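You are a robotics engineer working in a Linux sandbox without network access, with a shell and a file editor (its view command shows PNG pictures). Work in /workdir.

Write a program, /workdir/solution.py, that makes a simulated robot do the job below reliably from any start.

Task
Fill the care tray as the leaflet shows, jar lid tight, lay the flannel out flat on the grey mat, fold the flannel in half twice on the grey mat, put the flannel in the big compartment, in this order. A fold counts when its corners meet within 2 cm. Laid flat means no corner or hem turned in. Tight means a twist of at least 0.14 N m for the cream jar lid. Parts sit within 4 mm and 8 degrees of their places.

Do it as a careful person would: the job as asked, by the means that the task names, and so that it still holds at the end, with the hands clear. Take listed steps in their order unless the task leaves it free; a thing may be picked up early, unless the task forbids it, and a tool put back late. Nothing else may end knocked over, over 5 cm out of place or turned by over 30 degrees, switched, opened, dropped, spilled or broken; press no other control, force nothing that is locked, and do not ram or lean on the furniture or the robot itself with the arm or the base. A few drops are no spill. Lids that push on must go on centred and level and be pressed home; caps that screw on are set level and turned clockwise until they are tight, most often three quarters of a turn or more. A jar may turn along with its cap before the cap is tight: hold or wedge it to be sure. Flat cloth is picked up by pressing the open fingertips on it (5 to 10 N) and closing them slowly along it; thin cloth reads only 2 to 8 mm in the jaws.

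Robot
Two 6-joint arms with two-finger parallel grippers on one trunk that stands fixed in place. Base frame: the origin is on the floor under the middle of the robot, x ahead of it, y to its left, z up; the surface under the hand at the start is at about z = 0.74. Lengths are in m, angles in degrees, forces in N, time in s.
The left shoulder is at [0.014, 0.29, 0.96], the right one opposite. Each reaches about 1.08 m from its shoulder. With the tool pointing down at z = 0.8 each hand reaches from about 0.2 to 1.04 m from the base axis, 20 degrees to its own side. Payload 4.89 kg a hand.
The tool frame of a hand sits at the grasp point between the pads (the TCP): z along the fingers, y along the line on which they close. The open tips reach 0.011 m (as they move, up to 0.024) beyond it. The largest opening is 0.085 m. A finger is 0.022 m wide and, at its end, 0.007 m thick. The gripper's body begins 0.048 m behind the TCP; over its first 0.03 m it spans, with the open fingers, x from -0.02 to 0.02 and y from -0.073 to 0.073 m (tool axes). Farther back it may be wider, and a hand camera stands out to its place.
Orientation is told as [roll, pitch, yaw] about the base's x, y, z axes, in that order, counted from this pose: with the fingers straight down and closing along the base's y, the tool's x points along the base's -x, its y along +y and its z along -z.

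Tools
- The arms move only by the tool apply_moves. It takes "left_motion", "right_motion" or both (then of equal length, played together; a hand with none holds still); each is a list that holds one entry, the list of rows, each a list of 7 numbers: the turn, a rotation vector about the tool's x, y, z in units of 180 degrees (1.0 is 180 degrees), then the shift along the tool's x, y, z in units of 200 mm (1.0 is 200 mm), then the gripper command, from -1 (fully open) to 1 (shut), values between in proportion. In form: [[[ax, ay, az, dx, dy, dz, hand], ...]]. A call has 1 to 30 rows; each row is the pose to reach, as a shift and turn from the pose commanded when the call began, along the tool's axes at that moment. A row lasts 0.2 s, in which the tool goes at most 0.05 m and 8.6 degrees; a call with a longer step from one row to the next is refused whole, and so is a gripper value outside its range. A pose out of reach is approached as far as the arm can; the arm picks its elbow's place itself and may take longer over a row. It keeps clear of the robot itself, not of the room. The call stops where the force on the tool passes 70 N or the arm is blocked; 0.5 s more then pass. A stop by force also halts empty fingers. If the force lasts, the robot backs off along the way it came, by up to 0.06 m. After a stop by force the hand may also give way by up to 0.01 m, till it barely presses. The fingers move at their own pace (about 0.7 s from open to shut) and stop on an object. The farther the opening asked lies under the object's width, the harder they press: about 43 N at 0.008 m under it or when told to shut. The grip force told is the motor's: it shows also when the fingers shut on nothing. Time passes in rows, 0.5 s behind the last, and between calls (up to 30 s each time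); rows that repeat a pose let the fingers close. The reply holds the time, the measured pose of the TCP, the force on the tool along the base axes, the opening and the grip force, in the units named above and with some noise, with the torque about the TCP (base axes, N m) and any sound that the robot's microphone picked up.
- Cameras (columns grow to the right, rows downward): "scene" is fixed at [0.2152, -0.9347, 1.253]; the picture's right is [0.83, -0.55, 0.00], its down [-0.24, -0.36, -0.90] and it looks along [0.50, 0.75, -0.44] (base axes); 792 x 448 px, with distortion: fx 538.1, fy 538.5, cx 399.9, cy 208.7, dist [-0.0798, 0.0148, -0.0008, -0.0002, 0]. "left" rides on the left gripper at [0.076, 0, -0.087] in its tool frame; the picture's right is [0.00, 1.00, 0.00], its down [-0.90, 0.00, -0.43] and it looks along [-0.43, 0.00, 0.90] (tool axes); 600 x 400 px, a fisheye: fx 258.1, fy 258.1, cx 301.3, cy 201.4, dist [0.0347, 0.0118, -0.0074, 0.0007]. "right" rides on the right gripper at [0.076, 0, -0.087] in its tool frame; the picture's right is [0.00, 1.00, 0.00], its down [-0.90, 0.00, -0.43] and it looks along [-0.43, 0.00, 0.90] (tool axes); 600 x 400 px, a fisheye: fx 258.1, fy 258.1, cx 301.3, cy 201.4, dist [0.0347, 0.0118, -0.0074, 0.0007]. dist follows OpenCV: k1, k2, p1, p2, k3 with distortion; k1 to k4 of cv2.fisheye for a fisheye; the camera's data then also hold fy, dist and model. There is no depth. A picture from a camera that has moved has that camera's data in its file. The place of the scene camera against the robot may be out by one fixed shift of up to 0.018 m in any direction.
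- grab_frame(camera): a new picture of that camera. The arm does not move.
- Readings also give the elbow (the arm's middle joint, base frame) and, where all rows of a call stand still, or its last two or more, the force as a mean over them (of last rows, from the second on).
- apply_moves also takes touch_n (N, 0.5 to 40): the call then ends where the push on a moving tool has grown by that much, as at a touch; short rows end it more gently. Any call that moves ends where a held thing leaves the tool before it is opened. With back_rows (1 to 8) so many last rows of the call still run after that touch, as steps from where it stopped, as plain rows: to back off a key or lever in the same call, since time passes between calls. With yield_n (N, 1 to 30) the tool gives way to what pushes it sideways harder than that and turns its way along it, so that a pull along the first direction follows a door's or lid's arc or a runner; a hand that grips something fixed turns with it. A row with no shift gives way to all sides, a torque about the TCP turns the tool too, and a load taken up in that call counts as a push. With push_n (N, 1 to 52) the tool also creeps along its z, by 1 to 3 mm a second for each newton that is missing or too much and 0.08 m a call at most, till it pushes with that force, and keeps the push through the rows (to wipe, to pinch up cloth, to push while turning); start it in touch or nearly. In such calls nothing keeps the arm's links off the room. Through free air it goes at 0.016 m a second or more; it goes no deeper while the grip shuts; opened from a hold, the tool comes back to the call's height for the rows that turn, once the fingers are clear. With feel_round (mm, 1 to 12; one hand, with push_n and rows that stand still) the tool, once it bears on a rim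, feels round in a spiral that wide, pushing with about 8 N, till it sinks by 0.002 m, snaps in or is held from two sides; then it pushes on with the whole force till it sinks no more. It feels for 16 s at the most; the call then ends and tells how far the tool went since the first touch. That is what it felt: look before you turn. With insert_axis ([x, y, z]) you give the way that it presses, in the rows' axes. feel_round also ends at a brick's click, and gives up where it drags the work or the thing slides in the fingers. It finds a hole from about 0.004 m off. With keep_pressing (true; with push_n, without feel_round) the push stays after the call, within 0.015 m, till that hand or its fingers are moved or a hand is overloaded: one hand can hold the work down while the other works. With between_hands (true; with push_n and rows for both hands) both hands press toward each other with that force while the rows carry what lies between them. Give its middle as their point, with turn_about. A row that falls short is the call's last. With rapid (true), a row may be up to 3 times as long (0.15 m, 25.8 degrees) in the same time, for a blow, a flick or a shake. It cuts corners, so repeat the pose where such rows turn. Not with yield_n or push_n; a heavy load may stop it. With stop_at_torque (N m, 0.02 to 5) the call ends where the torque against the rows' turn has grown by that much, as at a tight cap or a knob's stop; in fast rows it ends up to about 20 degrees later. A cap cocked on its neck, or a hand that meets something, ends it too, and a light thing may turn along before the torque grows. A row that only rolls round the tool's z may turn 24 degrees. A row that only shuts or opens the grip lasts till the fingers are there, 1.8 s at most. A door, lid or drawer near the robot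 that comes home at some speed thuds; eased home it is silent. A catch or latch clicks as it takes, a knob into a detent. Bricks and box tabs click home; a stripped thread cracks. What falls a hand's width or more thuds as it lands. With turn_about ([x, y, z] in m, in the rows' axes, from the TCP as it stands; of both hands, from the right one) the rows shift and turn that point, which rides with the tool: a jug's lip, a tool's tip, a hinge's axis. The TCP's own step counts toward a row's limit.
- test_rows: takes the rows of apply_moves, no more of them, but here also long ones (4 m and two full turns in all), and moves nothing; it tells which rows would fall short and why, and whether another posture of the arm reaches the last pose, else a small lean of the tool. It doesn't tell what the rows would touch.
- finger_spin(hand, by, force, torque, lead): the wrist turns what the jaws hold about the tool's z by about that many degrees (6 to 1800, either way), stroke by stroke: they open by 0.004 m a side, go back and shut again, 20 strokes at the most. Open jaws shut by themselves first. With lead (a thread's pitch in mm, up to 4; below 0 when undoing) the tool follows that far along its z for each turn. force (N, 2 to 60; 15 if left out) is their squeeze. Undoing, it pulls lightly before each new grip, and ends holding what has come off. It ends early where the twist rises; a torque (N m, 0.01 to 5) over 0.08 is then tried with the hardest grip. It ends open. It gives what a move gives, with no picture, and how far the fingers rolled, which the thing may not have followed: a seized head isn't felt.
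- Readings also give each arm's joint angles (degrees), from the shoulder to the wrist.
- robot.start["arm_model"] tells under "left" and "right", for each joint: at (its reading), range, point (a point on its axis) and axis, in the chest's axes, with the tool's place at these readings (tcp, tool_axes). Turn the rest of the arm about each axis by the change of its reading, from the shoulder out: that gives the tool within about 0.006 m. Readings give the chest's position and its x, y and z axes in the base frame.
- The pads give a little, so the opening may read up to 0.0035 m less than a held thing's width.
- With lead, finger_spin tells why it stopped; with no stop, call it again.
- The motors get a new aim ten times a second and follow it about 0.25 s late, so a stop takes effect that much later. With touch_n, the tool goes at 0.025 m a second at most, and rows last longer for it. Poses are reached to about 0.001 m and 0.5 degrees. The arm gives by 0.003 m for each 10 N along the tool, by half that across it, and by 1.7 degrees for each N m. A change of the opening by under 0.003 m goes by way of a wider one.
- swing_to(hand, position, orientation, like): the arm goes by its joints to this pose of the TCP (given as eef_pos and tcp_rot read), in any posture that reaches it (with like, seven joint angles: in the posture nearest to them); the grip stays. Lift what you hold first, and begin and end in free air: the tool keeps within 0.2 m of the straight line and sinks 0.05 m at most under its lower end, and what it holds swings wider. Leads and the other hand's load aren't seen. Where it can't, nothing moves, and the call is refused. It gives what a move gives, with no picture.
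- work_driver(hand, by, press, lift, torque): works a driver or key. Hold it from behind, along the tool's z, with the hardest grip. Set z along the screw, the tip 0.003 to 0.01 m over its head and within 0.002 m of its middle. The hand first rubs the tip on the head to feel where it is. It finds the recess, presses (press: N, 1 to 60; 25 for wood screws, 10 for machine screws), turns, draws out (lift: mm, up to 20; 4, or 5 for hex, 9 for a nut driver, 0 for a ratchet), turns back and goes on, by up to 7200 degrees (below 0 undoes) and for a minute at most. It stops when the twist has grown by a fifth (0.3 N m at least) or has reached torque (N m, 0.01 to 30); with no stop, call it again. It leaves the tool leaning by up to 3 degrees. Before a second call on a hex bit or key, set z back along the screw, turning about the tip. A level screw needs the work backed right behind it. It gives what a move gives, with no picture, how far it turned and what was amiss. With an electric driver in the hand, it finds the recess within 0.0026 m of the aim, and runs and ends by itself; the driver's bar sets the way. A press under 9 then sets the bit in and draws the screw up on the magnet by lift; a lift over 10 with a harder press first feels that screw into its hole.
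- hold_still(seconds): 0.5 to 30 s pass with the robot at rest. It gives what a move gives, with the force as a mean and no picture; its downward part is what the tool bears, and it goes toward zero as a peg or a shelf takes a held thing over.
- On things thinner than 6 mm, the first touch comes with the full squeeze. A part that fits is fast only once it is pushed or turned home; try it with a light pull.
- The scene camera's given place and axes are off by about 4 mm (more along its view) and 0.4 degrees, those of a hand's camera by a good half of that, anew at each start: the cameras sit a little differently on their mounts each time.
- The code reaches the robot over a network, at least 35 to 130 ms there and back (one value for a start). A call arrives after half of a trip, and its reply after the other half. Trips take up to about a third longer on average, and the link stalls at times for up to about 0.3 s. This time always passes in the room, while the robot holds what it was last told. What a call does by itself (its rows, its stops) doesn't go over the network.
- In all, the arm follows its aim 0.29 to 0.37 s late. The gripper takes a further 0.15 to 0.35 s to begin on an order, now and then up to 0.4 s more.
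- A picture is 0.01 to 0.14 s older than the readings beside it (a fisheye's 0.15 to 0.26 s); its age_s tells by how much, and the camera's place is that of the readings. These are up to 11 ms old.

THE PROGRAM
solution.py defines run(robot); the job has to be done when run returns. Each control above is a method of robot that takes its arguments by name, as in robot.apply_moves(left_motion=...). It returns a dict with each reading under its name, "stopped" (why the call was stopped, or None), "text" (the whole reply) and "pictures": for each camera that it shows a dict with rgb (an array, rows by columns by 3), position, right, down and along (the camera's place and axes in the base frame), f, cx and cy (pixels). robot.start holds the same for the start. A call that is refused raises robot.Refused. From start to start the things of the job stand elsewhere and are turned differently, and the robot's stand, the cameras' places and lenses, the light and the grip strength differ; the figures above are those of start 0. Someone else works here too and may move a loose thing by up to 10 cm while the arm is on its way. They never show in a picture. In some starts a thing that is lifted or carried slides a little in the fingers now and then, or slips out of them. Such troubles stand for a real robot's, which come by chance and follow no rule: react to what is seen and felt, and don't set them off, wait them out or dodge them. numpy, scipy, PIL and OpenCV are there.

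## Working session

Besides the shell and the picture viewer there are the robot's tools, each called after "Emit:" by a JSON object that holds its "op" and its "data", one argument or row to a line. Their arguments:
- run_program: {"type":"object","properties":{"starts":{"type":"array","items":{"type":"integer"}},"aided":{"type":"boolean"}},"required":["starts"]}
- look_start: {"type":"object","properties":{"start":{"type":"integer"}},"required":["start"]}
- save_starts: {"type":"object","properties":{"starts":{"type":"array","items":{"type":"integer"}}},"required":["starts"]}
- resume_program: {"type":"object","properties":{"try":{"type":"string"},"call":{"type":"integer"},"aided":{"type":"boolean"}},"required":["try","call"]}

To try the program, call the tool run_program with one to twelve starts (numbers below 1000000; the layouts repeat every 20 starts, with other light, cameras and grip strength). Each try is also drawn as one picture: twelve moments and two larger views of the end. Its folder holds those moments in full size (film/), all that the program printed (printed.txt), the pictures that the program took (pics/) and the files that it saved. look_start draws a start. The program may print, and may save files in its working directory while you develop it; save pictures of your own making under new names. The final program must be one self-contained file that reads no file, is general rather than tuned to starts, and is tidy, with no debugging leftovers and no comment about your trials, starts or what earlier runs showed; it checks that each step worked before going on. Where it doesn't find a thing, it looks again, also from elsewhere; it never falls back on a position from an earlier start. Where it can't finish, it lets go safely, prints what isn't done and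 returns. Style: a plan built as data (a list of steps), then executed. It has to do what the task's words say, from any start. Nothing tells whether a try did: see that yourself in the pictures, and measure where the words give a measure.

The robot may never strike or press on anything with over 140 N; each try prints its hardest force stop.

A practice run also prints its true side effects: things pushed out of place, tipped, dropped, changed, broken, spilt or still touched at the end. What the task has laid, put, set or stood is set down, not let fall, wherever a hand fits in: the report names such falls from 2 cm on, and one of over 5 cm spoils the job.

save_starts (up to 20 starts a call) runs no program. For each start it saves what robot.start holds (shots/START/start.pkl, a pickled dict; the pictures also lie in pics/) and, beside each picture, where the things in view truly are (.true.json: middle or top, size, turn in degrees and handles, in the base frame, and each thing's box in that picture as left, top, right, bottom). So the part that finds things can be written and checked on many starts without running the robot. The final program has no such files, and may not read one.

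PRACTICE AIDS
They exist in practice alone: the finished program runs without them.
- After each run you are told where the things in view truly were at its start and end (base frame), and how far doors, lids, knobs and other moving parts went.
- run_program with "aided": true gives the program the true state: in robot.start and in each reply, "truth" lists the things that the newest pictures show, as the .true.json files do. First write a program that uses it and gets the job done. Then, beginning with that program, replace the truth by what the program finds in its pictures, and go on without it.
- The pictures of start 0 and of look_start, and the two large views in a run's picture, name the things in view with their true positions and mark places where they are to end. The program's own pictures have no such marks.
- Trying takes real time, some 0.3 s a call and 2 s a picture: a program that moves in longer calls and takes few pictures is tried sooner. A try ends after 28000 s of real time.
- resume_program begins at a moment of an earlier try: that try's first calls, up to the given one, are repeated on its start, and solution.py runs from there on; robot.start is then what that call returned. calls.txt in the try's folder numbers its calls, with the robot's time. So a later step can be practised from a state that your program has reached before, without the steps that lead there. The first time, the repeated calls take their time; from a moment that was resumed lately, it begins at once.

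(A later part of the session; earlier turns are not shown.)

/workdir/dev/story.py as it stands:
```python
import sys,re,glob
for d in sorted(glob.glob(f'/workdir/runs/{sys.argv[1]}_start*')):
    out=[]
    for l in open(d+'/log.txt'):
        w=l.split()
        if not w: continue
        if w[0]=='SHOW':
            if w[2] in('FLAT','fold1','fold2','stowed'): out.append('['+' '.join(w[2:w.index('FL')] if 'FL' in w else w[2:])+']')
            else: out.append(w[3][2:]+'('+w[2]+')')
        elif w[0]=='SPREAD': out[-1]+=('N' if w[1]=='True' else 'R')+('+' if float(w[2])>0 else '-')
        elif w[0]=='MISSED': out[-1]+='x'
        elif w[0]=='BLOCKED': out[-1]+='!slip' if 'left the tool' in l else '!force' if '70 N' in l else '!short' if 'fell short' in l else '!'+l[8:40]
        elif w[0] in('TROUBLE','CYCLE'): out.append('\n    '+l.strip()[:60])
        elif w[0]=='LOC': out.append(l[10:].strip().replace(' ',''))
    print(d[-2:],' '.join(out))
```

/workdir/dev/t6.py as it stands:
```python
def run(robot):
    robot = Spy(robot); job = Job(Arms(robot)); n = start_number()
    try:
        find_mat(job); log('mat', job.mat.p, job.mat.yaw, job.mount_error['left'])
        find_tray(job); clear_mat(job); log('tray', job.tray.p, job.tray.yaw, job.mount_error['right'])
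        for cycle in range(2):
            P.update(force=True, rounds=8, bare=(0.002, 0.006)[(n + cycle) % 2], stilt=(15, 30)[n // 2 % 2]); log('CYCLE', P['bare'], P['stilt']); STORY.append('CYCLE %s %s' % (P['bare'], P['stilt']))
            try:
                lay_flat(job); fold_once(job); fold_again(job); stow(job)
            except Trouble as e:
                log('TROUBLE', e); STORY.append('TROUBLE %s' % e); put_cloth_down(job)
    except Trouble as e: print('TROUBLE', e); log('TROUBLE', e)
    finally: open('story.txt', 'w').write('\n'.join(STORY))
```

Emit:
{"op": "run_program", "data": {
  "starts": [60,61,62,63,64,65,67,69,72,76,77,78],
  "aided": true
}}

```text
start 60: the program ran to its end; ended at 671 s after 266 calls; force stops 0; side effects: none; picture: runs/030_start60/film.png
truly, at the start (base frame, m): care tray middle [0.859, -0.38, 0.756], turned -175.0 degrees; black polish tin middle [0.532, -0.501, 0.751], turned 137.0 degrees; brown polish tin middle [0.39, -0.377, 0.751], turned -32.0 degrees; suede block middle [0.604, -0.297, 0.753], turned -93.0 degrees; horsehair brush middle [0.678, -0.524, 0.756], turned -179.0 degrees; shoe cream jar middle [0.683, -0.407, 0.762], turned 66.0 degrees; cream jar lid middle [0.658, -0.208, 0.747], turned -106.0 degrees; flannel middle [0.67, 0.299, 0.759], its own corners [[0.569, 0.283, 0.743], [0.67, 0.268, 0.741], [0.777, 0.274, 0.741], [0.64, 0.371, 0.741]], 24% lying open; grey mat top [0.628, 0.045, 0.742], turned -90.0 degrees; big compartment top [0.852, -0.308, 0.746], turned -175.0 degrees; heel block middle [0.517, -0.653, 0.754], turned -90.0 degrees; heel trim middle [0.601, -0.653, 0.756], turned -90.0 degrees; leaflet middle [0.892, 0.071, 0.873], turned -89.0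 degrees; heel lift middle [0.685, -0.653, 0.752], turned -90.0 degrees
truly, at the end (base frame, m): care tray middle [0.859, -0.38, 0.756], turned -175.0 degrees; black polish tin middle [0.532, -0.501, 0.751], turned 137.0 degrees; brown polish tin middle [0.39, -0.377, 0.751], turned -32.0 degrees; suede block middle [0.604, -0.297, 0.753], turned -93.0 degrees; horsehair brush middle [0.678, -0.524, 0.756], turned -179.0 degrees; shoe cream jar middle [0.683, -0.407, 0.762], turned 66.0 degrees; cream jar lid middle [0.658, -0.208, 0.747], turned -106.0 degrees; flannel middle [0.616, 0.053, 0.748], its own corners [[0.491, 0.072, 0.759], [0.696, 0.148, 0.753], [0.699, 0.153, 0.749], [0.498, 0.056, 0.752]], 44% lying open; grey mat top [0.628, 0.045, 0.742], turned -90.0 degrees; big compartment top [0.852, -0.308, 0.746], turned -175.0 degrees; right blue pump middle [0.579, 0.587, 0.781], turned -180.0 degrees; left blue pump middle [0.668, 0.587, 0.781], turned -180.0 degrees; heel block middle [0.517, -0.653, 0.754], turned -90.0 degrees; heel trim middle [0.601, -0.653, 0.756], turned -90.0 degrees; pulp toe form middle [0.756, 0.566, 0.755], turned -180.0 degrees; drying sachet middle [0.756, 0.475, 0.748], turned -90.0 degrees

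start 61: the program ran to its end; ended at 610 s after 224 calls; force stops 0; side effects: none; picture: runs/030_start61/film.png
truly, at the start (base frame, m): care tray middle [0.606, -0.197, 0.756], turned -88.0 degrees; black polish tin middle [0.585, -0.341, 0.751], turned -91.0 degrees; brown polish tin middle [0.746, -0.433, 0.751], turned 10.0 degrees; suede block middle [0.607, -0.442, 0.753], turned -165.0 degrees; horsehair brush middle [0.704, -0.35, 0.756], turned -16.0 degrees; shoe cream jar middle [0.825, -0.324, 0.762], turned 127.0 degrees; cream jar lid middle [0.521, -0.509, 0.747], turned -135.0 degrees; flannel middle [0.676, 0.332, 0.758], its own corners [[0.576, 0.344, 0.741], [0.676, 0.302, 0.741], [0.76, 0.264, 0.744], [0.683, 0.406, 0.741]], 25% lying open; grey mat top [0.678, 0.095, 0.742], turned -90.0 degrees; big compartment top [0.534, -0.199, 0.746], turned -88.0 degrees; leaflet middle [0.947, 0.12, 0.873], turned -90.0 degrees; drying sachet middle [0.806, 0.525, 0.748], turned -90.0 degrees; heel block middle [0.567, -0.603, 0.754], turned -90.0 degrees; heel trim middle [0.651, -0.603, 0.756], turned -90.0 degrees; heel lift middle [0.735, -0.603, 0.752], turned -90.0 degrees
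truly, at the end (base frame, m): care tray middle [0.606, -0.197, 0.756], turned -88.0 degrees; black polish tin middle [0.585, -0.341, 0.751], turned -91.0 degrees; brown polish tin middle [0.746, -0.433, 0.751], turned 10.0 degrees; suede block middle [0.607, -0.442, 0.753], turned -165.0 degrees; horsehair brush middle [0.704, -0.35, 0.756], turned -16.0 degrees; shoe cream jar middle [0.825, -0.324, 0.762], turned 127.0 degrees; cream jar lid middle [0.521, -0.509, 0.747], turned -135.0 degrees; flannel middle [0.656, 0.088, 0.746], its own corners [[0.527, 0.219, 0.743], [0.79, 0.208, 0.749], [0.76, 0.036, 0.746], [0.552, -0.017, 0.743]], 85% lying open; grey mat top [0.678, 0.095, 0.742], turned -90.0 degrees; big compartment top [0.534, -0.199, 0.746], turned -88.0 degrees; right blue pump middle [0.629, 0.636, 0.781], turned 180.0 degrees; heel block middle [0.567, -0.603, 0.754], turned -90.0 degrees; left blue pump middle [0.718, 0.636, 0.781], turned 180.0 degrees; heel trim middle [0.651, -0.603, 0.756], turned -90.0 degrees; steel shank middle [0.617, -0.681, 0.772], turned -90.0 degrees; pulp toe form middle [0.806, 0.616, 0.755], turned -180.0 degrees

start 62: the program ran to its end; ended at 645 s after 240 calls; force stops 0; side effects: none; picture: runs/030_start62/film.png
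truly, at the start (base frame, m): care tray middle [0.617, -0.1, 0.758], turned 161.0 degrees; black polish tin middle [0.573, -0.376, 0.751], turned 146.0 degrees; brown polish tin middle [0.845, -0.252, 0.751], turned 104.0 degrees; suede block middle [0.763, -0.36, 0.753], turned 151.0 degrees; horsehair brush middle [0.439, -0.371, 0.756], turned 132.0 degrees; shoe cream jar middle [0.775, -0.455, 0.762], turned -128.0 degrees; cream jar lid middle [0.693, -0.52, 0.747], turned 81.0 degrees; flannel middle [0.685, 0.362, 0.759], its own corners [[0.592, 0.398, 0.741], [0.68, 0.335, 0.741], [0.771, 0.292, 0.741], [0.693, 0.435, 0.741]], 23% lying open; grey mat top [0.678, 0.095, 0.742], turned -90.0 degrees; big compartment top [0.64, -0.032, 0.748], turned 161.0 degrees; drying sachet middle [0.806, 0.525, 0.748], turned -90.0 degrees; heel lift middle [0.735, -0.603, 0.752], turned -90.0 degrees; heel trim middle [0.651, -0.603, 0.756], turned -90.0 degrees; heel tip middle [0.819, -0.603, 0.758], turned -90.0 degrees; leaflet middle [0.947, 0.12, 0.873], turned -90.0 degrees; heel block middle [0.567, -0.603, 0.754], turned -90.0 degrees
truly, at the end (base frame, m): care tray middle [0.611, -0.283, 0.756], turned 160.0 degrees; black polish tin middle [0.553, -0.47, 0.752], turned 111.0 degrees; brown polish tin middle [0.845, -0.252, 0.751], turned 104.0 degrees; suede block middle [0.763, -0.36, 0.753], turned 151.0 degrees; horsehair brush middle [0.43, -0.382, 0.756], turned 118.0 degrees; shoe cream jar middle [0.775, -0.455, 0.762], turned -128.0 degrees; cream jar lid middle [0.693, -0.52, 0.747], turned 81.0 degrees; flannel middle [0.656, 0.115, 0.746], its own corners [[0.529, -0.011, 0.75], [0.533, 0.219, 0.743], [0.742, 0.2, 0.746], [0.788, -0.005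, 0.747]], 84% lying open; grey mat top [0.678, 0.095, 0.742], turned -90.0 degrees; big compartment top [0.637, -0.216, 0.746], turned 160.0 degrees; right blue pump middle [0.629, 0.637, 0.781], turned -180.0 degrees; heel block middle [0.567, -0.603, 0.754], turned -90.0 degrees; left blue pump middle [0.718, 0.637, 0.781], turned -180.0 degrees; heel trim middle [0.651, -0.603, 0.756], turned -90.0 degrees; steel shank middle [0.618, -0.681, 0.772], turned -90.0 degrees; pulp toe form middle [0.806, 0.616, 0.755], turned -180.0 degrees

start 63: the program ran to its end; ended at 496 s after 183 calls; force stops 0; side effects: none; picture: runs/030_start63/film.png
truly, at the start (base frame, m): care tray middle [0.682, -0.304, 0.756], turned -89.0 degrees; black polish tin middle [0.433, -0.412, 0.751], turned 48.0 degrees; brown polish tin middle [0.594, -0.578, 0.751], turned -95.0 degrees; suede block middle [0.701, -0.591, 0.753], turned 53.0 degrees; horsehair brush middle [0.735, -0.507, 0.756], turned -15.0 degrees; shoe cream jar middle [0.985, -0.354, 0.762], turned 102.0 degrees; cream jar lid middle [0.845, -0.573, 0.747], turned -156.0 degrees; flannel middle [0.737, 0.224, 0.757], its own corners [[0.638, 0.228, 0.744], [0.723, 0.189, 0.741], [0.832, 0.16, 0.743], [0.72, 0.274, 0.741]], 25% lying open; grey mat top [0.728, -0.005, 0.742], turned -90.0 degrees; big compartment top [0.61, -0.305, 0.746], turned -89.0 degrees; heel block middle [0.617, -0.703, 0.754], turned -90.0 degrees; steel shank middle [0.668, -0.781, 0.772], turned -90.0 degrees; heel trim middle [0.701, -0.703, 0.756], turned -90.0 degrees
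truly, at the end (base frame, m): care tray middle [0.682, -0.304, 0.756], turned -89.0 degrees; black polish tin middle [0.433, -0.412, 0.751], turned 48.0 degrees; brown polish tin middle [0.594, -0.578, 0.751], turned -95.0 degrees; suede block middle [0.701, -0.591, 0.753], turned 53.0 degrees; horsehair brush middle [0.735, -0.507, 0.756], turned -15.0 degrees; shoe cream jar middle [0.985, -0.354, 0.762], turned 102.0 degrees; cream jar lid middle [0.845, -0.573, 0.747], turned -156.0 degrees; flannel middle [0.629, -0.017, 0.76], its own corners [[0.517, -0.026, 0.758], [0.64, 0.046, 0.75], [0.711, -0.02, 0.746], [0.646, -0.006, 0.763]], 29% lying open; grey mat top [0.728, -0.005, 0.742], turned -90.0 degrees; big compartment top [0.61, -0.305, 0.746], turned -89.0 degrees; right blue pump middle [0.679, 0.537, 0.781], turned -180.0 degrees; heel block middle [0.617, -0.703, 0.754], turned -90.0 degrees; left blue pump middle [0.768, 0.537, 0.781], turned -180.0 degrees; heel trim middle [0.701, -0.703, 0.756], turned -90.0 degrees; steel shank middle [0.668, -0.781, 0.772], turned -90.0 degrees

start 64: the program ran to its end; ended at 718 s after 272 calls; force stops 0; side effects: none; picture: runs/030_start64/film.png
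truly, at the start (base frame, m): care tray middle [0.743, -0.176, 0.756], turned -90.0 degrees; black polish tin middle [0.415, -0.23, 0.751], turned -91.0 degrees; brown polish tin middle [0.913, -0.408, 0.751], turned -96.0 degrees; suede block middle [0.819, -0.429, 0.753], turned -97.0 degrees; horsehair brush middle [0.484, -0.439, 0.756], turned -147.0 degrees; shoe cream jar middle [0.661, -0.383, 0.762], turned 11.0 degrees; cream jar lid middle [0.861, -0.339, 0.747], turned -174.0 degrees; flannel middle [0.73, 0.397, 0.753], its own corners [[0.619, 0.367, 0.747], [0.734, 0.355, 0.741], [0.838, 0.38, 0.741], [0.737, 0.518, 0.741]], 30% lying open; grey mat top [0.728, 0.145, 0.742], turned -90.0 degrees; big compartment top [0.671, -0.177, 0.746], turned -90.0 degrees; leaflet middle [0.99, 0.155, 0.873], turned -89.0 degrees; heel block middle [0.617, -0.553, 0.754], turned -90.0 degrees; drying sachet middle [0.856, 0.575, 0.748], turned -90.0 degrees
truly, at the end (base frame, m): care tray middle [0.743, -0.176, 0.756], turned -90.0 degrees; black polish tin middle [0.415, -0.23, 0.751], turned -91.0 degrees; brown polish tin middle [0.913, -0.408, 0.751], turned -96.0 degrees; suede block middle [0.819, -0.429, 0.753], turned -97.0 degrees; horsehair brush middle [0.484, -0.439, 0.756], turned -147.0 degrees; shoe cream jar middle [0.661, -0.383, 0.762], turned 11.0 degrees; cream jar lid middle [0.861, -0.339, 0.747], turned -174.0 degrees; flannel middle [0.674, -0.18, 0.753], its own corners [[0.6, -0.121, 0.747], [0.607, -0.116, 0.752], [0.602, -0.141, 0.757], [0.634, -0.139, 0.75]], 26% lying open; grey mat top [0.728, 0.145, 0.742], turned -90.0 degrees; big compartment top [0.671, -0.177, 0.746], turned -90.0 degrees; right blue pump middle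 [0.679, 0.686, 0.781], turned 180.0 degrees; left blue pump middle [0.768, 0.686, 0.781], turned 180.0 degrees; heel trim middle [0.701, -0.553, 0.756], turned -90.0 degrees; heel lift middle [0.785, -0.553, 0.752], turned -90.0 degrees; heel block middle [0.617, -0.553, 0.754], turned -90.0 degrees; leaflet middle [0.99, 0.155, 0.873], turned -89.0 degrees

start 65: the program ran to its end; ended at 544 s after 197 calls; force stops 0; side effects: none; picture: runs/030_start65/film.png
truly, at the start (base frame, m): care tray middle [0.674, -0.254, 0.756], turned -99.0 degrees; black polish tin middle [0.961, -0.513, 0.751], turned -45.0 degrees; brown polish tin middle [0.74, -0.529, 0.751], turned -77.0 degrees; suede block middle [0.894, -0.427, 0.753], turned -27.0 degrees; horsehair brush middle [0.758, -0.426, 0.756], turned -171.0 degrees; shoe cream jar middle [0.956, -0.366, 0.762], turned -9.0 degrees; cream jar lid middle [0.631, -0.463, 0.747], turned -158.0 degrees; flannel middle [0.797, 0.316, 0.754], its own corners [[0.697, 0.268, 0.741], [0.805, 0.264, 0.741], [0.912, 0.301, 0.741], [0.788, 0.404, 0.743]], 33% lying open; grey mat top [0.778, 0.045, 0.742], turned -90.0 degrees; big compartment top [0.603, -0.242, 0.746], turned -99.0 degrees; heel block middle [0.667, -0.653, 0.754], turned -90.0 degrees; heel trim middle [0.751, -0.653, 0.756], turned -90.0 degrees; steel shank middle [0.717, -0.731, 0.772], turned -90.0 degrees
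truly, at the end (base frame, m): care tray middle [0.674, -0.254, 0.756], turned -99.0 degrees; black polish tin middle [0.961, -0.513, 0.751], turned -45.0 degrees; brown polish tin middle [0.74, -0.529, 0.751], turned -77.0 degrees; suede block middle [0.894, -0.427, 0.753], turned -27.0 degrees; horsehair brush middle [0.758, -0.426, 0.756], turned -171.0 degrees; shoe cream jar middle [0.956, -0.366, 0.762], turned -9.0 degrees; cream jar lid middle [0.631, -0.463, 0.747], turned -158.0 degrees; flannel middle [0.623, -0.225, 0.76], its own corners [[0.643, -0.116, 0.771], [0.549, -0.172, 0.747], [0.533, -0.188, 0.748], [0.692, -0.145, 0.785]], 33% lying open; grey mat top [0.778, 0.045, 0.742], turned -90.0 degrees; big compartment top [0.603, -0.242, 0.746], turned -99.0 degrees; right blue pump middle [0.729, 0.586, 0.781], turned 180.0 degrees; left blue pump middle [0.818, 0.586, 0.781], turned 180.0 degrees; heel block middle [0.667, -0.653, 0.754], turned -90.0 degrees

start 67: the program ran to its end; ended at 700 s after 262 calls; force stops 0; side effects: none; picture: runs/030_start67/film.png
truly, at the start (base frame, m): care tray middle [0.727, -0.146, 0.757], turned 92.0 degrees; black polish tin middle [0.62, -0.344, 0.751], turned -111.0 degrees; brown polish tin middle [0.7, -0.468, 0.751], turned 133.0 degrees; suede block middle [0.858, -0.414, 0.753], turned 148.0 degrees; horsehair brush middle [0.727, -0.334, 0.756], turned -111.0 degrees; shoe cream jar middle [0.792, -0.475, 0.762], turned -89.0 degrees; cream jar lid middle [0.984, -0.24, 0.747], turned 120.0 degrees; flannel middle [0.827, 0.333, 0.757], its own corners [[0.725, 0.353, 0.742], [0.824, 0.304, 0.741], [0.917, 0.271, 0.741], [0.828, 0.426, 0.744]], 24% lying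 open; grey mat top [0.778, 0.095, 0.742], turned -90.0 degrees; big compartment top [0.799, -0.144, 0.747], turned 92.0 degrees
truly, at the end (base frame, m): care tray middle [0.726, -0.195, 0.756], turned 89.0 degrees; black polish tin middle [0.62, -0.344, 0.751], turned -111.0 degrees; brown polish tin middle [0.7, -0.468, 0.751], turned 133.0 degrees; suede block middle [0.858, -0.414, 0.753], turned 148.0 degrees; horsehair brush middle [0.726, -0.343, 0.756], turned -111.0 degrees; shoe cream jar middle [0.792, -0.475, 0.762], turned -89.0 degrees; cream jar lid middle [0.984, -0.24, 0.747], turned 120.0 degrees; flannel middle [0.798, -0.196, 0.752], its own corners [[0.747, -0.127, 0.749], [0.756, -0.147, 0.75], [0.745, -0.131, 0.769], [0.739, -0.154, 0.766]], 26% lying open; grey mat top [0.778, 0.095, 0.742], turned -90.0 degrees; big compartment top [0.798, -0.196, 0.746], turned 89.0 degrees; right blue pump middle [0.729, 0.636, 0.781], turned 180.0 degrees; leaflet middle [1.047, 0.12, 0.873], turned -90.0 degrees; left blue pump middle [0.818, 0.636, 0.781], turned 180.0 degrees; heel lift middle [0.835, -0.603, 0.752], turned -90.0 degrees

start 69: the program ran to its end; ended at 614 s after 230 calls; force stops 0; side effects: none; picture: runs/030_start69/film.png
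truly, at the start (base frame, m): care tray middle [0.584, -0.174, 0.757], turned -104.0 degrees; black polish tin middle [0.58, -0.403, 0.751], turned 137.0 degrees; brown polish tin middle [0.718, -0.366, 0.751], turned -75.0 degrees; suede block middle [0.424, -0.372, 0.753], turned 164.0 degrees; horsehair brush middle [0.818, -0.432, 0.756], turned 7.0 degrees; shoe cream jar middle [0.948, -0.258, 0.762], turned -117.0 degrees; cream jar lid middle [0.684, -0.502, 0.747], turned 138.0 degrees; flannel middle [0.68, 0.371, 0.757], its own corners [[0.572, 0.4, 0.741], [0.665, 0.345, 0.741], [0.775, 0.317, 0.741], [0.681, 0.459, 0.742]], 26% lying open; grey mat top [0.678, 0.095, 0.742], turned -90.0 degrees; big compartment top [0.514, -0.157, 0.747], turned -104.0 degrees; leaflet middle [0.947, 0.12, 0.873], turned -90.0 degrees; heel trim middle [0.651, -0.603, 0.756], turned -90.0 degrees; heel block middle [0.567, -0.603, 0.754], turned -90.0 degrees; heel lift middle [0.735, -0.603, 0.752], turned -90.0 degrees; heel tip middle [0.819, -0.603, 0.758], turned -90.0 degrees; drying sachet middle [0.806, 0.525, 0.748], turned -90.0 degrees
truly, at the end (base frame, m): care tray middle [0.584, -0.23, 0.756], turned -105.0 degrees; black polish tin middle [0.58, -0.403, 0.751], turned 137.0 degrees; brown polish tin middle [0.715, -0.391, 0.751], turned -80.0 degrees; suede block middle [0.424, -0.372, 0.753], turned 164.0 degrees; horsehair brush middle [0.818, -0.432, 0.756], turned 7.0 degrees; shoe cream jar middle [0.948, -0.258, 0.762], turned -117.0 degrees; cream jar lid middle [0.684, -0.502, 0.747], turned 138.0 degrees; flannel middle [0.652, 0.112, 0.745], its own corners [[0.535, -0.015, 0.743], [0.767, 0.011, 0.752], [0.752, 0.255, 0.745], [0.551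, 0.192, 0.745]], 88% lying open; grey mat top [0.678, 0.095, 0.742], turned -90.0 degrees; big compartment top [0.515, -0.212, 0.746], turned -105.0 degrees; right blue pump middle [0.629, 0.637, 0.781], turned -180.0 degrees; heel block middle [0.567, -0.603, 0.754], turned -90.0 degrees; left blue pump middle [0.718, 0.637, 0.781], turned -180.0 degrees; heel trim middle [0.651, -0.603, 0.756], turned -90.0 degrees; steel shank middle [0.618, -0.681, 0.772], turned -90.0 degrees; pulp toe form middle [0.806, 0.616, 0.755], turned -180.0 degrees

start 72: the program ran to its end; ended at 756 s after 276 calls; force stops 0; side effects: none; picture: runs/030_start72/film.png
truly, at the start (base frame, m): care tray middle [0.798, -0.205, 0.756], turned -90.0 degrees; black polish tin middle [0.767, -0.367, 0.751], turned 158.0 degrees; brown polish tin middle [0.521, -0.3, 0.751], turned 127.0 degrees; suede block middle [0.988, -0.432, 0.753], turned 141.0 degrees; horsehair brush middle [0.594, -0.516, 0.756], turned -163.0 degrees; shoe cream jar middle [0.878, -0.42, 0.762], turned -119.0 degrees; cream jar lid middle [0.93, -0.504, 0.747], turned -144.0 degrees; flannel middle [0.772, 0.358, 0.758], its own corners [[0.678, 0.367, 0.741], [0.777, 0.324, 0.741], [0.867, 0.305, 0.741], [0.765, 0.423, 0.742]], 26% lying open; grey mat top [0.778, 0.095, 0.742], turned -90.0 degrees; big compartment top [0.726, -0.205, 0.746], turned -90.0 degrees; heel block middle [0.667, -0.603, 0.754], turned -90.0 degrees; steel shank middle [0.717, -0.681, 0.772], turned -90.0 degrees
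truly, at the end (base frame, m): care tray middle [0.798, -0.205, 0.756], turned -90.0 degrees; black polish tin middle [0.767, -0.367, 0.751], turned 158.0 degrees; brown polish tin middle [0.521, -0.3, 0.751], turned 127.0 degrees; suede block middle [0.988, -0.432, 0.753], turned 141.0 degrees; horsehair brush middle [0.594, -0.516, 0.756], turned -163.0 degrees; shoe cream jar middle [0.878, -0.42, 0.762], turned -119.0 degrees; cream jar lid middle [0.93, -0.504, 0.747], turned -144.0 degrees; flannel middle [0.726, -0.21, 0.752], its own corners [[0.657, -0.161, 0.747], [0.666, -0.137, 0.75], [0.662, -0.153, 0.769], [0.676, -0.163, 0.756]], 28% lying open; grey mat top [0.778, 0.095, 0.742], turned -90.0 degrees; big compartment top [0.726, -0.205, 0.746], turned -90.0 degrees; right blue pump middle [0.729, 0.636, 0.781], turned 180.0 degrees; left blue pump middle [0.818, 0.636, 0.781], turned 180.0 degrees; heel trim middle [0.751, -0.603, 0.756], turned -90.0 degrees; leaflet middle [1.047, 0.12, 0.873], turned -90.0 degrees; heel lift middle [0.835, -0.603, 0.752], turned -90.0 degrees; heel block middle [0.667, -0.603, 0.754], turned -90.0 degrees

start 76: the program ran to its end; ended at 649 s after 238 calls; force stops 0; side effects: none; picture: runs/030_start76/film.png
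truly, at the start (base frame, m): care tray middle [0.764, -0.135, 0.756], turned 84.0 degrees; black polish tin middle [0.336, -0.198, 0.751], turned -124.0 degrees; brown polish tin middle [0.438, -0.337, 0.751], turned -111.0 degrees; suede block middle [0.744, -0.427, 0.753], turned 89.0 degrees; horsehair brush middle [0.548, -0.401, 0.756], turned -162.0 degrees; shoe cream jar middle [0.789, -0.296, 0.762], turned -113.0 degrees; cream jar lid middle [0.695, -0.333, 0.747], turned -158.0 degrees; flannel middle [0.585, 0.48, 0.758], its own corners [[0.491, 0.512, 0.742], [0.573, 0.441, 0.741], [0.653, 0.404, 0.744], [0.627, 0.55, 0.741]], 26% lying open; grey mat top [0.628, 0.195, 0.742], turned -90.0 degrees; big compartment top [0.836, -0.142, 0.746], turned 84.0 degrees; leaflet middle [0.897, 0.221, 0.873], turned -91.0 degrees; heel block middle [0.517, -0.503, 0.754], turned -90.0 degrees; heel trim middle [0.601, -0.503, 0.756], turned -90.0 degrees
truly, at the end (base frame, m): care tray middle [0.764, -0.135, 0.756], turned 84.0 degrees; black polish tin middle [0.336, -0.198, 0.751], turned -124.0 degrees; brown polish tin middle [0.438, -0.337, 0.751], turned -111.0 degrees; suede block middle [0.744, -0.427, 0.753], turned 89.0 degrees; horsehair brush middle [0.548, -0.401, 0.756], turned -162.0 degrees; shoe cream jar middle [0.789, -0.296, 0.762], turned -113.0 degrees; cream jar lid middle [0.695, -0.333, 0.747], turned -158.0 degrees; flannel middle [0.604, 0.19, 0.745], its own corners [[0.478, 0.066, 0.757], [0.705, 0.118, 0.743], [0.742, 0.314, 0.744], [0.479, 0.307, 0.752]], 91% lying open; grey mat top [0.628, 0.195, 0.742], turned -90.0 degrees; big compartment top [0.836, -0.142, 0.746], turned 84.0 degrees; right blue pump middle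 [0.579, 0.736, 0.781], turned 180.0 degrees; left blue pump middle [0.668, 0.736, 0.781], turned 180.0 degrees; heel block middle [0.517, -0.503, 0.754], turned -90.0 degrees; heel trim middle [0.601, -0.503, 0.756], turned -90.0 degrees; pulp toe form middle [0.756, 0.716, 0.755], turned -180.0 degrees; drying sachet middle [0.756, 0.625, 0.748], turned -90.0 degrees

start 77: the program ran to its end; ended at 733 s after 280 calls; force stops 0; side effects: none; picture: runs/030_start77/film.png
truly, at the start (base frame, m): care tray middle [0.701, 0.006, 0.758], turned 175.0 degrees; black polish tin middle [0.612, -0.349, 0.751], turned -10.0 degrees; brown polish tin middle [0.807, -0.255, 0.751], turned 176.0 degrees; suede block middle [0.765, -0.329, 0.753], turned 70.0 degrees; horsehair brush middle [0.593, -0.244, 0.756], turned -5.0 degrees; shoe cream jar middle [0.893, -0.307, 0.762], turned -48.0 degrees; cream jar lid middle [0.511, -0.347, 0.747], turned 59.0 degrees; flannel middle [0.65, 0.443, 0.754], its own corners [[0.525, 0.414, 0.742], [0.632, 0.402, 0.741], [0.764, 0.395, 0.741], [0.617, 0.529, 0.743]], 33% lying open; grey mat top [0.678, 0.195, 0.742], turned -90.0 degrees; big compartment top [0.707, 0.078, 0.749], turned 175.0 degrees; heel trim middle [0.651, -0.503, 0.756], turned -90.0 degrees; heel block middle [0.567, -0.503, 0.754], turned -90.0 degrees
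truly, at the end (base frame, m): care tray middle [0.698, -0.17, 0.756], turned 174.0 degrees; black polish tin middle [0.61, -0.391, 0.752], turned -15.0 degrees; brown polish tin middle [0.813, -0.257, 0.751], turned -178.0 degrees; suede block middle [0.763, -0.356, 0.753], turned 84.0 degrees; horsehair brush middle [0.592, -0.346, 0.756], turned -6.0 degrees; shoe cream jar middle [0.893, -0.307, 0.762], turned -48.0 degrees; cream jar lid middle [0.511, -0.347, 0.747], turned 59.0 degrees; flannel middle [0.718, -0.08, 0.757], its own corners [[0.632, -0.045, 0.751], [0.644, -0.042, 0.747], [0.757, 0.018, 0.751], [0.781, 0.014, 0.769]], 32% lying open; grey mat top [0.678, 0.195, 0.742], turned -90.0 degrees; big compartment top [0.705, -0.099, 0.746], turned 174.0 degrees; right blue pump middle [0.629, 0.736, 0.781], turned 180.0 degrees; left blue pump middle [0.718, 0.736, 0.781], turned 180.0 degrees; leaflet middle [0.946, 0.214, 0.873], turned -88.0 degrees; pulp toe form middle [0.806, 0.716, 0.755], turned -180.0 degrees; drying sachet middle [0.806, 0.625, 0.748], turned -90.0 degrees; heel lift middle [0.735, -0.503, 0.752], turned -90.0 degrees

start 78: the program ran to its end; ended at 627 s after 239 calls; force stops 0; side effects: none; picture: runs/030_start78/film.png
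truly, at the start (base frame, m): care tray middle [0.698, -0.255, 0.756], turned -90.0 degrees; black polish tin middle [0.442, -0.33, 0.751], turned 129.0 degrees; brown polish tin middle [0.471, -0.478, 0.751], turned 80.0 degrees; suede block middle [0.901, -0.528, 0.753], turned 121.0 degrees; horsehair brush middle [0.663, -0.436, 0.756], turned 169.0 degrees; shoe cream jar middle [0.931, -0.319, 0.762], turned -36.0 degrees; cream jar lid middle [0.756, -0.567, 0.747], turned 57.0 degrees; flannel middle [0.717, 0.319, 0.757], its own corners [[0.613, 0.337, 0.743], [0.708, 0.294, 0.741], [0.802, 0.247, 0.741], [0.726, 0.395, 0.741]], 26% lying open; grey mat top [0.678, 0.045, 0.742], turned -90.0 degrees; big compartment top [0.626, -0.255, 0.746], turned -90.0 degrees
truly, at the end (base frame, m): care tray middle [0.698, -0.256, 0.756], turned -90.0 degrees; black polish tin middle [0.442, -0.33, 0.751], turned 129.0 degrees; brown polish tin middle [0.471, -0.478, 0.751], turned 80.0 degrees; suede block middle [0.901, -0.528, 0.753], turned 121.0 degrees; horsehair brush middle [0.663, -0.436, 0.756], turned 169.0 degrees; shoe cream jar middle [0.931, -0.319, 0.762], turned -36.0 degrees; cream jar lid middle [0.756, -0.567, 0.747], turned 57.0 degrees; flannel middle [0.613, 0.154, 0.757], its own corners [[0.568, 0.035, 0.743], [0.613, 0.166, 0.75], [0.603, 0.15, 0.757], [0.658, 0.044, 0.748]], 34% lying open; grey mat top [0.678, 0.045, 0.742], turned -90.0 degrees; big compartment top [0.626, -0.256, 0.746], turned -90.0 degrees; right blue pump middle [0.629, 0.586, 0.781], turned 180.0 degrees; heel block middle [0.567, -0.653, 0.754], turned -90.0 degrees; left blue pump middle [0.718, 0.586, 0.781], turned 180.0 degrees; heel trim middle [0.651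, -0.653, 0.756], turned -90.0 degrees; steel shank middle [0.617, -0.731, 0.772], turned -90.0 degrees; pulp toe form middle [0.806, 0.566, 0.755], turned -180.0 degrees
```

```bash
cd /workdir; sed -i "s/elif w\[0\]=='MISSED': out\[-1\]+='x'/elif w[0]=='MISSED': out[-1]+='x'+('slip' if 'left the tool' in l or 'slipped' in l else 'short' if 'short' in l else '' if 'not caught' in l else l[7:30])/" dev/story.py; python3 dev/story.py 030 | cut -c1-600
```

```text
60 
    CYCLE 0.002 15 .24(inf) .44(4.5)x .44(7.8)x .44(12.0) .45(4.0)R+ .96(1.2)N+ .02(1.0)N- [FLAT s1.04 o0.98] [[120,-15,5],[134,4,9],[-128,6,-7],[-126,5,-8]][266.0,131.0] [fold1 s0.53 o0.49 gap 2 23] [[-11,-1,6],[-5,9,9],[7,-4,-10],[10,-4,-5]][140.0,136.0] [fold2 s0.28 o0.27 gap 26] [[-14,1,5],[-8,1,9],[13,3,-9],[8,-5,-5]][136.0,137.0] [stowed s0.28 o0.25 gap 30] 
    CYCLE 0.006 15 .27(inf) .21(inf) .20(inf) .41(3.6)R+ .94(2.5)N- .98(1.8)N- .96(1.9)N- [FLAT s0.96 o0.90] [[-129,10,11],[122,-4,1],[123,-1,-10],[-117,-4,-3]][255.0,131.0] [fold1 s0.49 o0.46 gap 11 23] 
    TROUBLE stopped in row 4 (right hand): the held thing left t
61 
    CYCLE 0.006 15 .26(inf) .41(8.3)R+ .35(5.4)R+ .30(5.9)R+ .37(3.7)R+ .80(2.6)N- .00(1.7)N- .92(2.5)N- 
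    TROUBLE the flannel does not lie flat 
    CYCLE 0.002 15 .91(2.9)N+ .91(2.9)N- .92(3.7)N+ .94(2.5)N+ .94(2.6)N- .93(2.5)N+ .96(2.2)N- .93(2.1)N+ 
    TROUBLE the flannel does not lie flat
62 
    CYCLE 0.002 30 .23(inf) .44(4.7)R+ .93(2.7)N+ .93(0.5)N- .00(1.7)N- .01(1.8)N- .99(1.5)N+ [FLAT s1.03 o0.99] [[-130,2,0],[123,0,1],[136,-2,0],[-129,0,-2]][263.0,133.0] [fold1 s0.52 o0.50 gap 2 13] [[-15,41,-1],[-16,31,1],[30,8,2],[2,-81,-1]][165.0,135.0] [fold2 s0.33 o0.30 gap 122] 
    TROUBLE the second fold is not neat 
    CYCLE 0.006 30 .32(inf) .37(4.1)R+ .81(3.3)N- .93(0.9)N- .94(1.1)N- .96(1.8)N- .93(3.8)x .89(3.7)N+ 
    TROUBLE the flannel does not lie flat
63 
    CYCLE 0.006 30 .25(inf) .43(3.1)R+ .91(2.1)N- [FLAT s1.02 o0.97] [[-134,2,1],[-128,-2,-3],[133,1,-3],[129,-1,3]][265.0,131.0] [fold1 s0.52 o0.50 gap 7 8] [[-9,32,-1],[-7,-54,-1],[28,-9,-1],[-12,31,1]][157.0,148.0] [fold2 s0.33 o0.31 gap 86] 
    TROUBLE the second fold is not neat 
    CYCLE 0.002 30 .33(inf) .37(6.1)R+ .73(4.1)R+ .76(3.1)xslip!slip .72(inf)xslip .24(4.6)xslip .22(4.7)xslip .21(9.0)xslip 
    TROUBLE the flannel does not lie flat
64 
    CYCLE 0.002 15 .32(5.2)R+ .99(0.3)N- .04(0.7)N- .04(0.8)N- .04(0.7)N- .05(1.0)N- .04(0.9)N- [FLAT s1.05 o0.99] [[-136,3,-2],[-128,1,0],[136,-8,4],[129,3,-2]][271.0,133.0] [fold1 s0.54 o0.51 gap 8 14] [[-34,-33,1],[11,57,1],[19,43,-1],[4,-68,-1]][132.0,181.0] [fold2 s0.35 o0.32 gap 125] 
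    TROUBLE the second fold is not neat 
    CYCLE 0.006 15 .34(inf) .33(3.2)R+ .57(3.4)N+ .58(2.9)R+ .04(1.3)N+ .98(1.1)N- .99(2.0)x [FLAT s0.97 o0.92] [[-117,8,2],[126,3,-3],[119,7,3],[-128,-18,-2]][264.0,134.0] [fold1 s0.53 o0.50 gap 10 28] [[7,15,-3],[12,7,-3],[0,6,5],[-20,-27,1]][133.0,136.0] [fold2 s0.27 o0.25 gap 50] [[9,10,-5],[13,3,0],[-11,9,5],[-11,-23,-2]][141.0,136.0] [stowed s0.29 o0.26 gap 38]
65 
    CYCLE 0.006 15 .35(15.2) .45(4.7)R+ .67(1.2)N- [FLAT s1.03 o0.99] [[135,-1,1],[-131,0,-2],[-134,-1,1],[130,2,1]][267.0,132.0] [fold1 s0.53 o0.51 gap 4 6] [[21,-8,0],[0,-75,0],[-14,43,0],[-7,40,0]][159.0,145.0] [fold2 s0.34 o0.31 gap 118] 
    TROUBLE the second fold is not neat 
    CYCLE 0.002 15 .34(inf) .38(6.0)R+ .60(3.2)N+ .66(2.5)R+ .99(2.3)N+ [FLAT s1.03 o0.96] [[-134,4,-5],[-126,-1,4],[134,2,3],[127,-5,0]][270.0,133.0] [fold1 s0.54 o0.50 gap 10 12] [[-12,-5,-1],[-5,31,-1],[-4,21,4],[21,-47,-1]][147.0,151.0] [fold2 s0.32 o0.30 gap 82] [[55,-3,8],[-49,30,-16],[-72,32,-15],[66,-59,22]][207.0,129.0] [stowed s0.41 o0.33 gap 168]
67 
    CYCLE 0.006 30 .25(inf) .33(3.6)R+ .43(3.8)R+ .67(4.5)R+ .72(14.9) .38(4.0)R+ .46(3.4)R+ .80(3.2)R+ 
    TROUBLE the flannel does not lie flat 
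    CYCLE 0.002 30 .78(3.2)R+ .77(3.0)R+ .76(3.2)N- .01(2.7)N- .01(1.2)N- .02(0.8)N- .98(1.1)N- [FLAT s1.02 o0.97] [[-140,-9,-7],[-115,1,-7],[135,1,5],[120,7,9]][270.0,134.0] [fold1 s0.54 o0.51 gap 16 26] [[8,-10,-9],[-12,-13,-5],[9,10,4],[-5,14,8]][138.0,137.0] [fold2 s0.28 o0.26 gap 32] [[13,1,-10],[-7,-10,-9],[9,2,10],[-15,7,7]][139.0,143.0] [stowed s0.29 o0.26 gap 32]
69 
    CYCLE 0.006 15 .27(inf) .38(5.5)R+ .67(0.5)x .65(1.1)N+ .61(0.7)N- [FLAT s1.04 o0.98] [[-130,-6,-2],[-135,4,-4],[130,10,6],[135,-9,1]][270.0,141.0] [fold1 s0.56 o0.53 gap 12 20] [[-5,-7,-5],[0,6,0],[6,9,4],[-1,-8,0]][140.0,144.0] [fold2 s0.30 o0.27 gap 20] 
    TROUBLE stopped in row 1 (right hand): the held thing left t 
    CYCLE 0.002 15 .29(inf) .32(6.9)R+ .41(1.9)R+ .36(4.6)R+ .50(3.0)R+ .57(3.7)R+ .95(3.1)x .94(4.1)N- 
    TROUBLE the flannel does not lie flat
72 
    CYCLE 0.002 15 .26(inf) .36(4.6)R+ .46(3.8)R+ .49(2.8)R+ .50(3.1)R+ .95(0.4)xslip .02(1.1)N+ [FLAT s1.02 o0.97] [[134,-2,2],[126,-2,-1],[-135,2,-2],[-125,3,2]][272.0,130.0] [fold1 s0.53 o0.50 gap 8 11] [[-5,16,4],[20,-48,-3],[-3,1,-3],[-12,31,3]][147.0,147.0] [fold2 s0.31 o0.29 gap 85] [[-51,15,-10],[69,-47,5],[43,12,11],[-61,20,-5]][185.0,134.0] [stowed s0.39 o0.33 gap 146] 
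    CYCLE 0.006 15 .37(inf) .32(9.3) .43(3.5)R+ .94(0.5)N- .97(1.0)N- .98(0.9)N- [FLAT s1.00 o0.95] [[-134,-6,2],[-127,0,-3],[130,10,4],[130,-4,-4]][265.0,136.0] [fold1 s0.53 o0.50 gap 10 16] [[-4,-1,-9],[11,-4,-5],[-4,12,9],[-2,-8,6]][136.0,144.0] [fold2 s0.29 o0.27 gap 25] [[-8,8,-9],[17,0,-6],[0,3,13],[-9,-11,0]][144.0,152.0] [stowed s0.32 o0.28 gap 28]
76 
    CYCLE 0.002 15 .26(inf) .36(2.5)R+ .46(3.2)R+ .88(2.3)N+ .00(0.8)N+ .01(0.8)N+ .01(0.9)N+ [FLAT s1.01 o0.95] [[138,-11,-4],[124,-1,13],[-136,4,-4],[-126,8,-4]][267.0,133.0] [fold1 s0.53 o0.50 gap 10 23] [[10,-77,-8],[-11,59,15],[2,46,1],[-2,-28,-7]][136.0,176.0] [fold2 s0.35 o0.32 gap 139] 
    TROUBLE the second fold is not neat 
    CYCLE 0.006 15 .34(inf) .30(9.2) .28(3.7) .35(4.7)R+ .87(1.9)N- .93(2.9)N+ .99(1.3)N- .90(3.5)N+ 
    TROUBLE the flannel does not lie flat
77 
    CYCLE 0.006 15 .34(inf) .44(4.1)R+ .87(2.4)N- .99(2.2)N+ .03(0.9)N+ .03(1.2)N+ .03(1.1)N+ [FLAT s1.03 o0.98] [[-125,1,2],[-131,0,-2],[137,1,-2],[119,-2,2]][265.0,133.0] [fold1 s0.53 o0.50 gap 7 19] [[-2,45,-1],[-18,-40,-6],[16,-42,-3],[4,38,8]][143.0,158.0] [fold2 s0.33 o0.30 gap 88] 
    TROUBLE the second fold is not neat 
    CYCLE 0.002 15 .32(inf) .35(10.9) .52(4.1)R+ .69(2.9)N- .98(0.4)N- .03(0.5)N- .03(0.5)N- [FLAT s1.03 o0.97] [[131,7,-5],[-128,5,10],[-133,-7,5],[129,-5,-10]][268.0,132.0] [fold1 s0.53 o0.50 gap 13 13] [[-4,34,5],[-5,28,-1],[-2,-27,-1],[11,-36,-1]][151.0,147.0] [fold2 s0.32 o0.30 gap 72] [[-67,40,-4],[-58,32,-8],[57,-25,-4],[68,-47,14]][205.0,122.0] [stowed s0.39 o0.32 gap 161]
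78 
    CYCLE 0.002 30 .26(inf) .29(4.8) .42(5.1)R+ .46(3.2)R+ .83(1.0)N- .05(0.8)N+ [FLAT s1.05 o1.00] [[-136,1,-2],[-128,2,0],[134,-1,2],[130,-2,1]][269.0,132.0] [fold1 s0.53 o0.50 gap 3 8] [[-17,-21,-4],[-12,30,1],[-4,33,4],[34,-42,0]][150.0,151.0] [fold2 s0.32 o0.29 gap 85] [[44,-29,11],[-31,39,-15],[-49,48,-19],[36,-58,23]][146.0,167.0] [stowed s0.37 o0.30 gap 142] 
    CYCLE 0.006 30 .35(inf) .32(9.2) .46(5.9)R+ .39(3.4)R+ .83(3.9)xslip .48(6.6)x .48(10.4)xslip .24(inf) 
    TROUBLE the flannel does not lie flat
```

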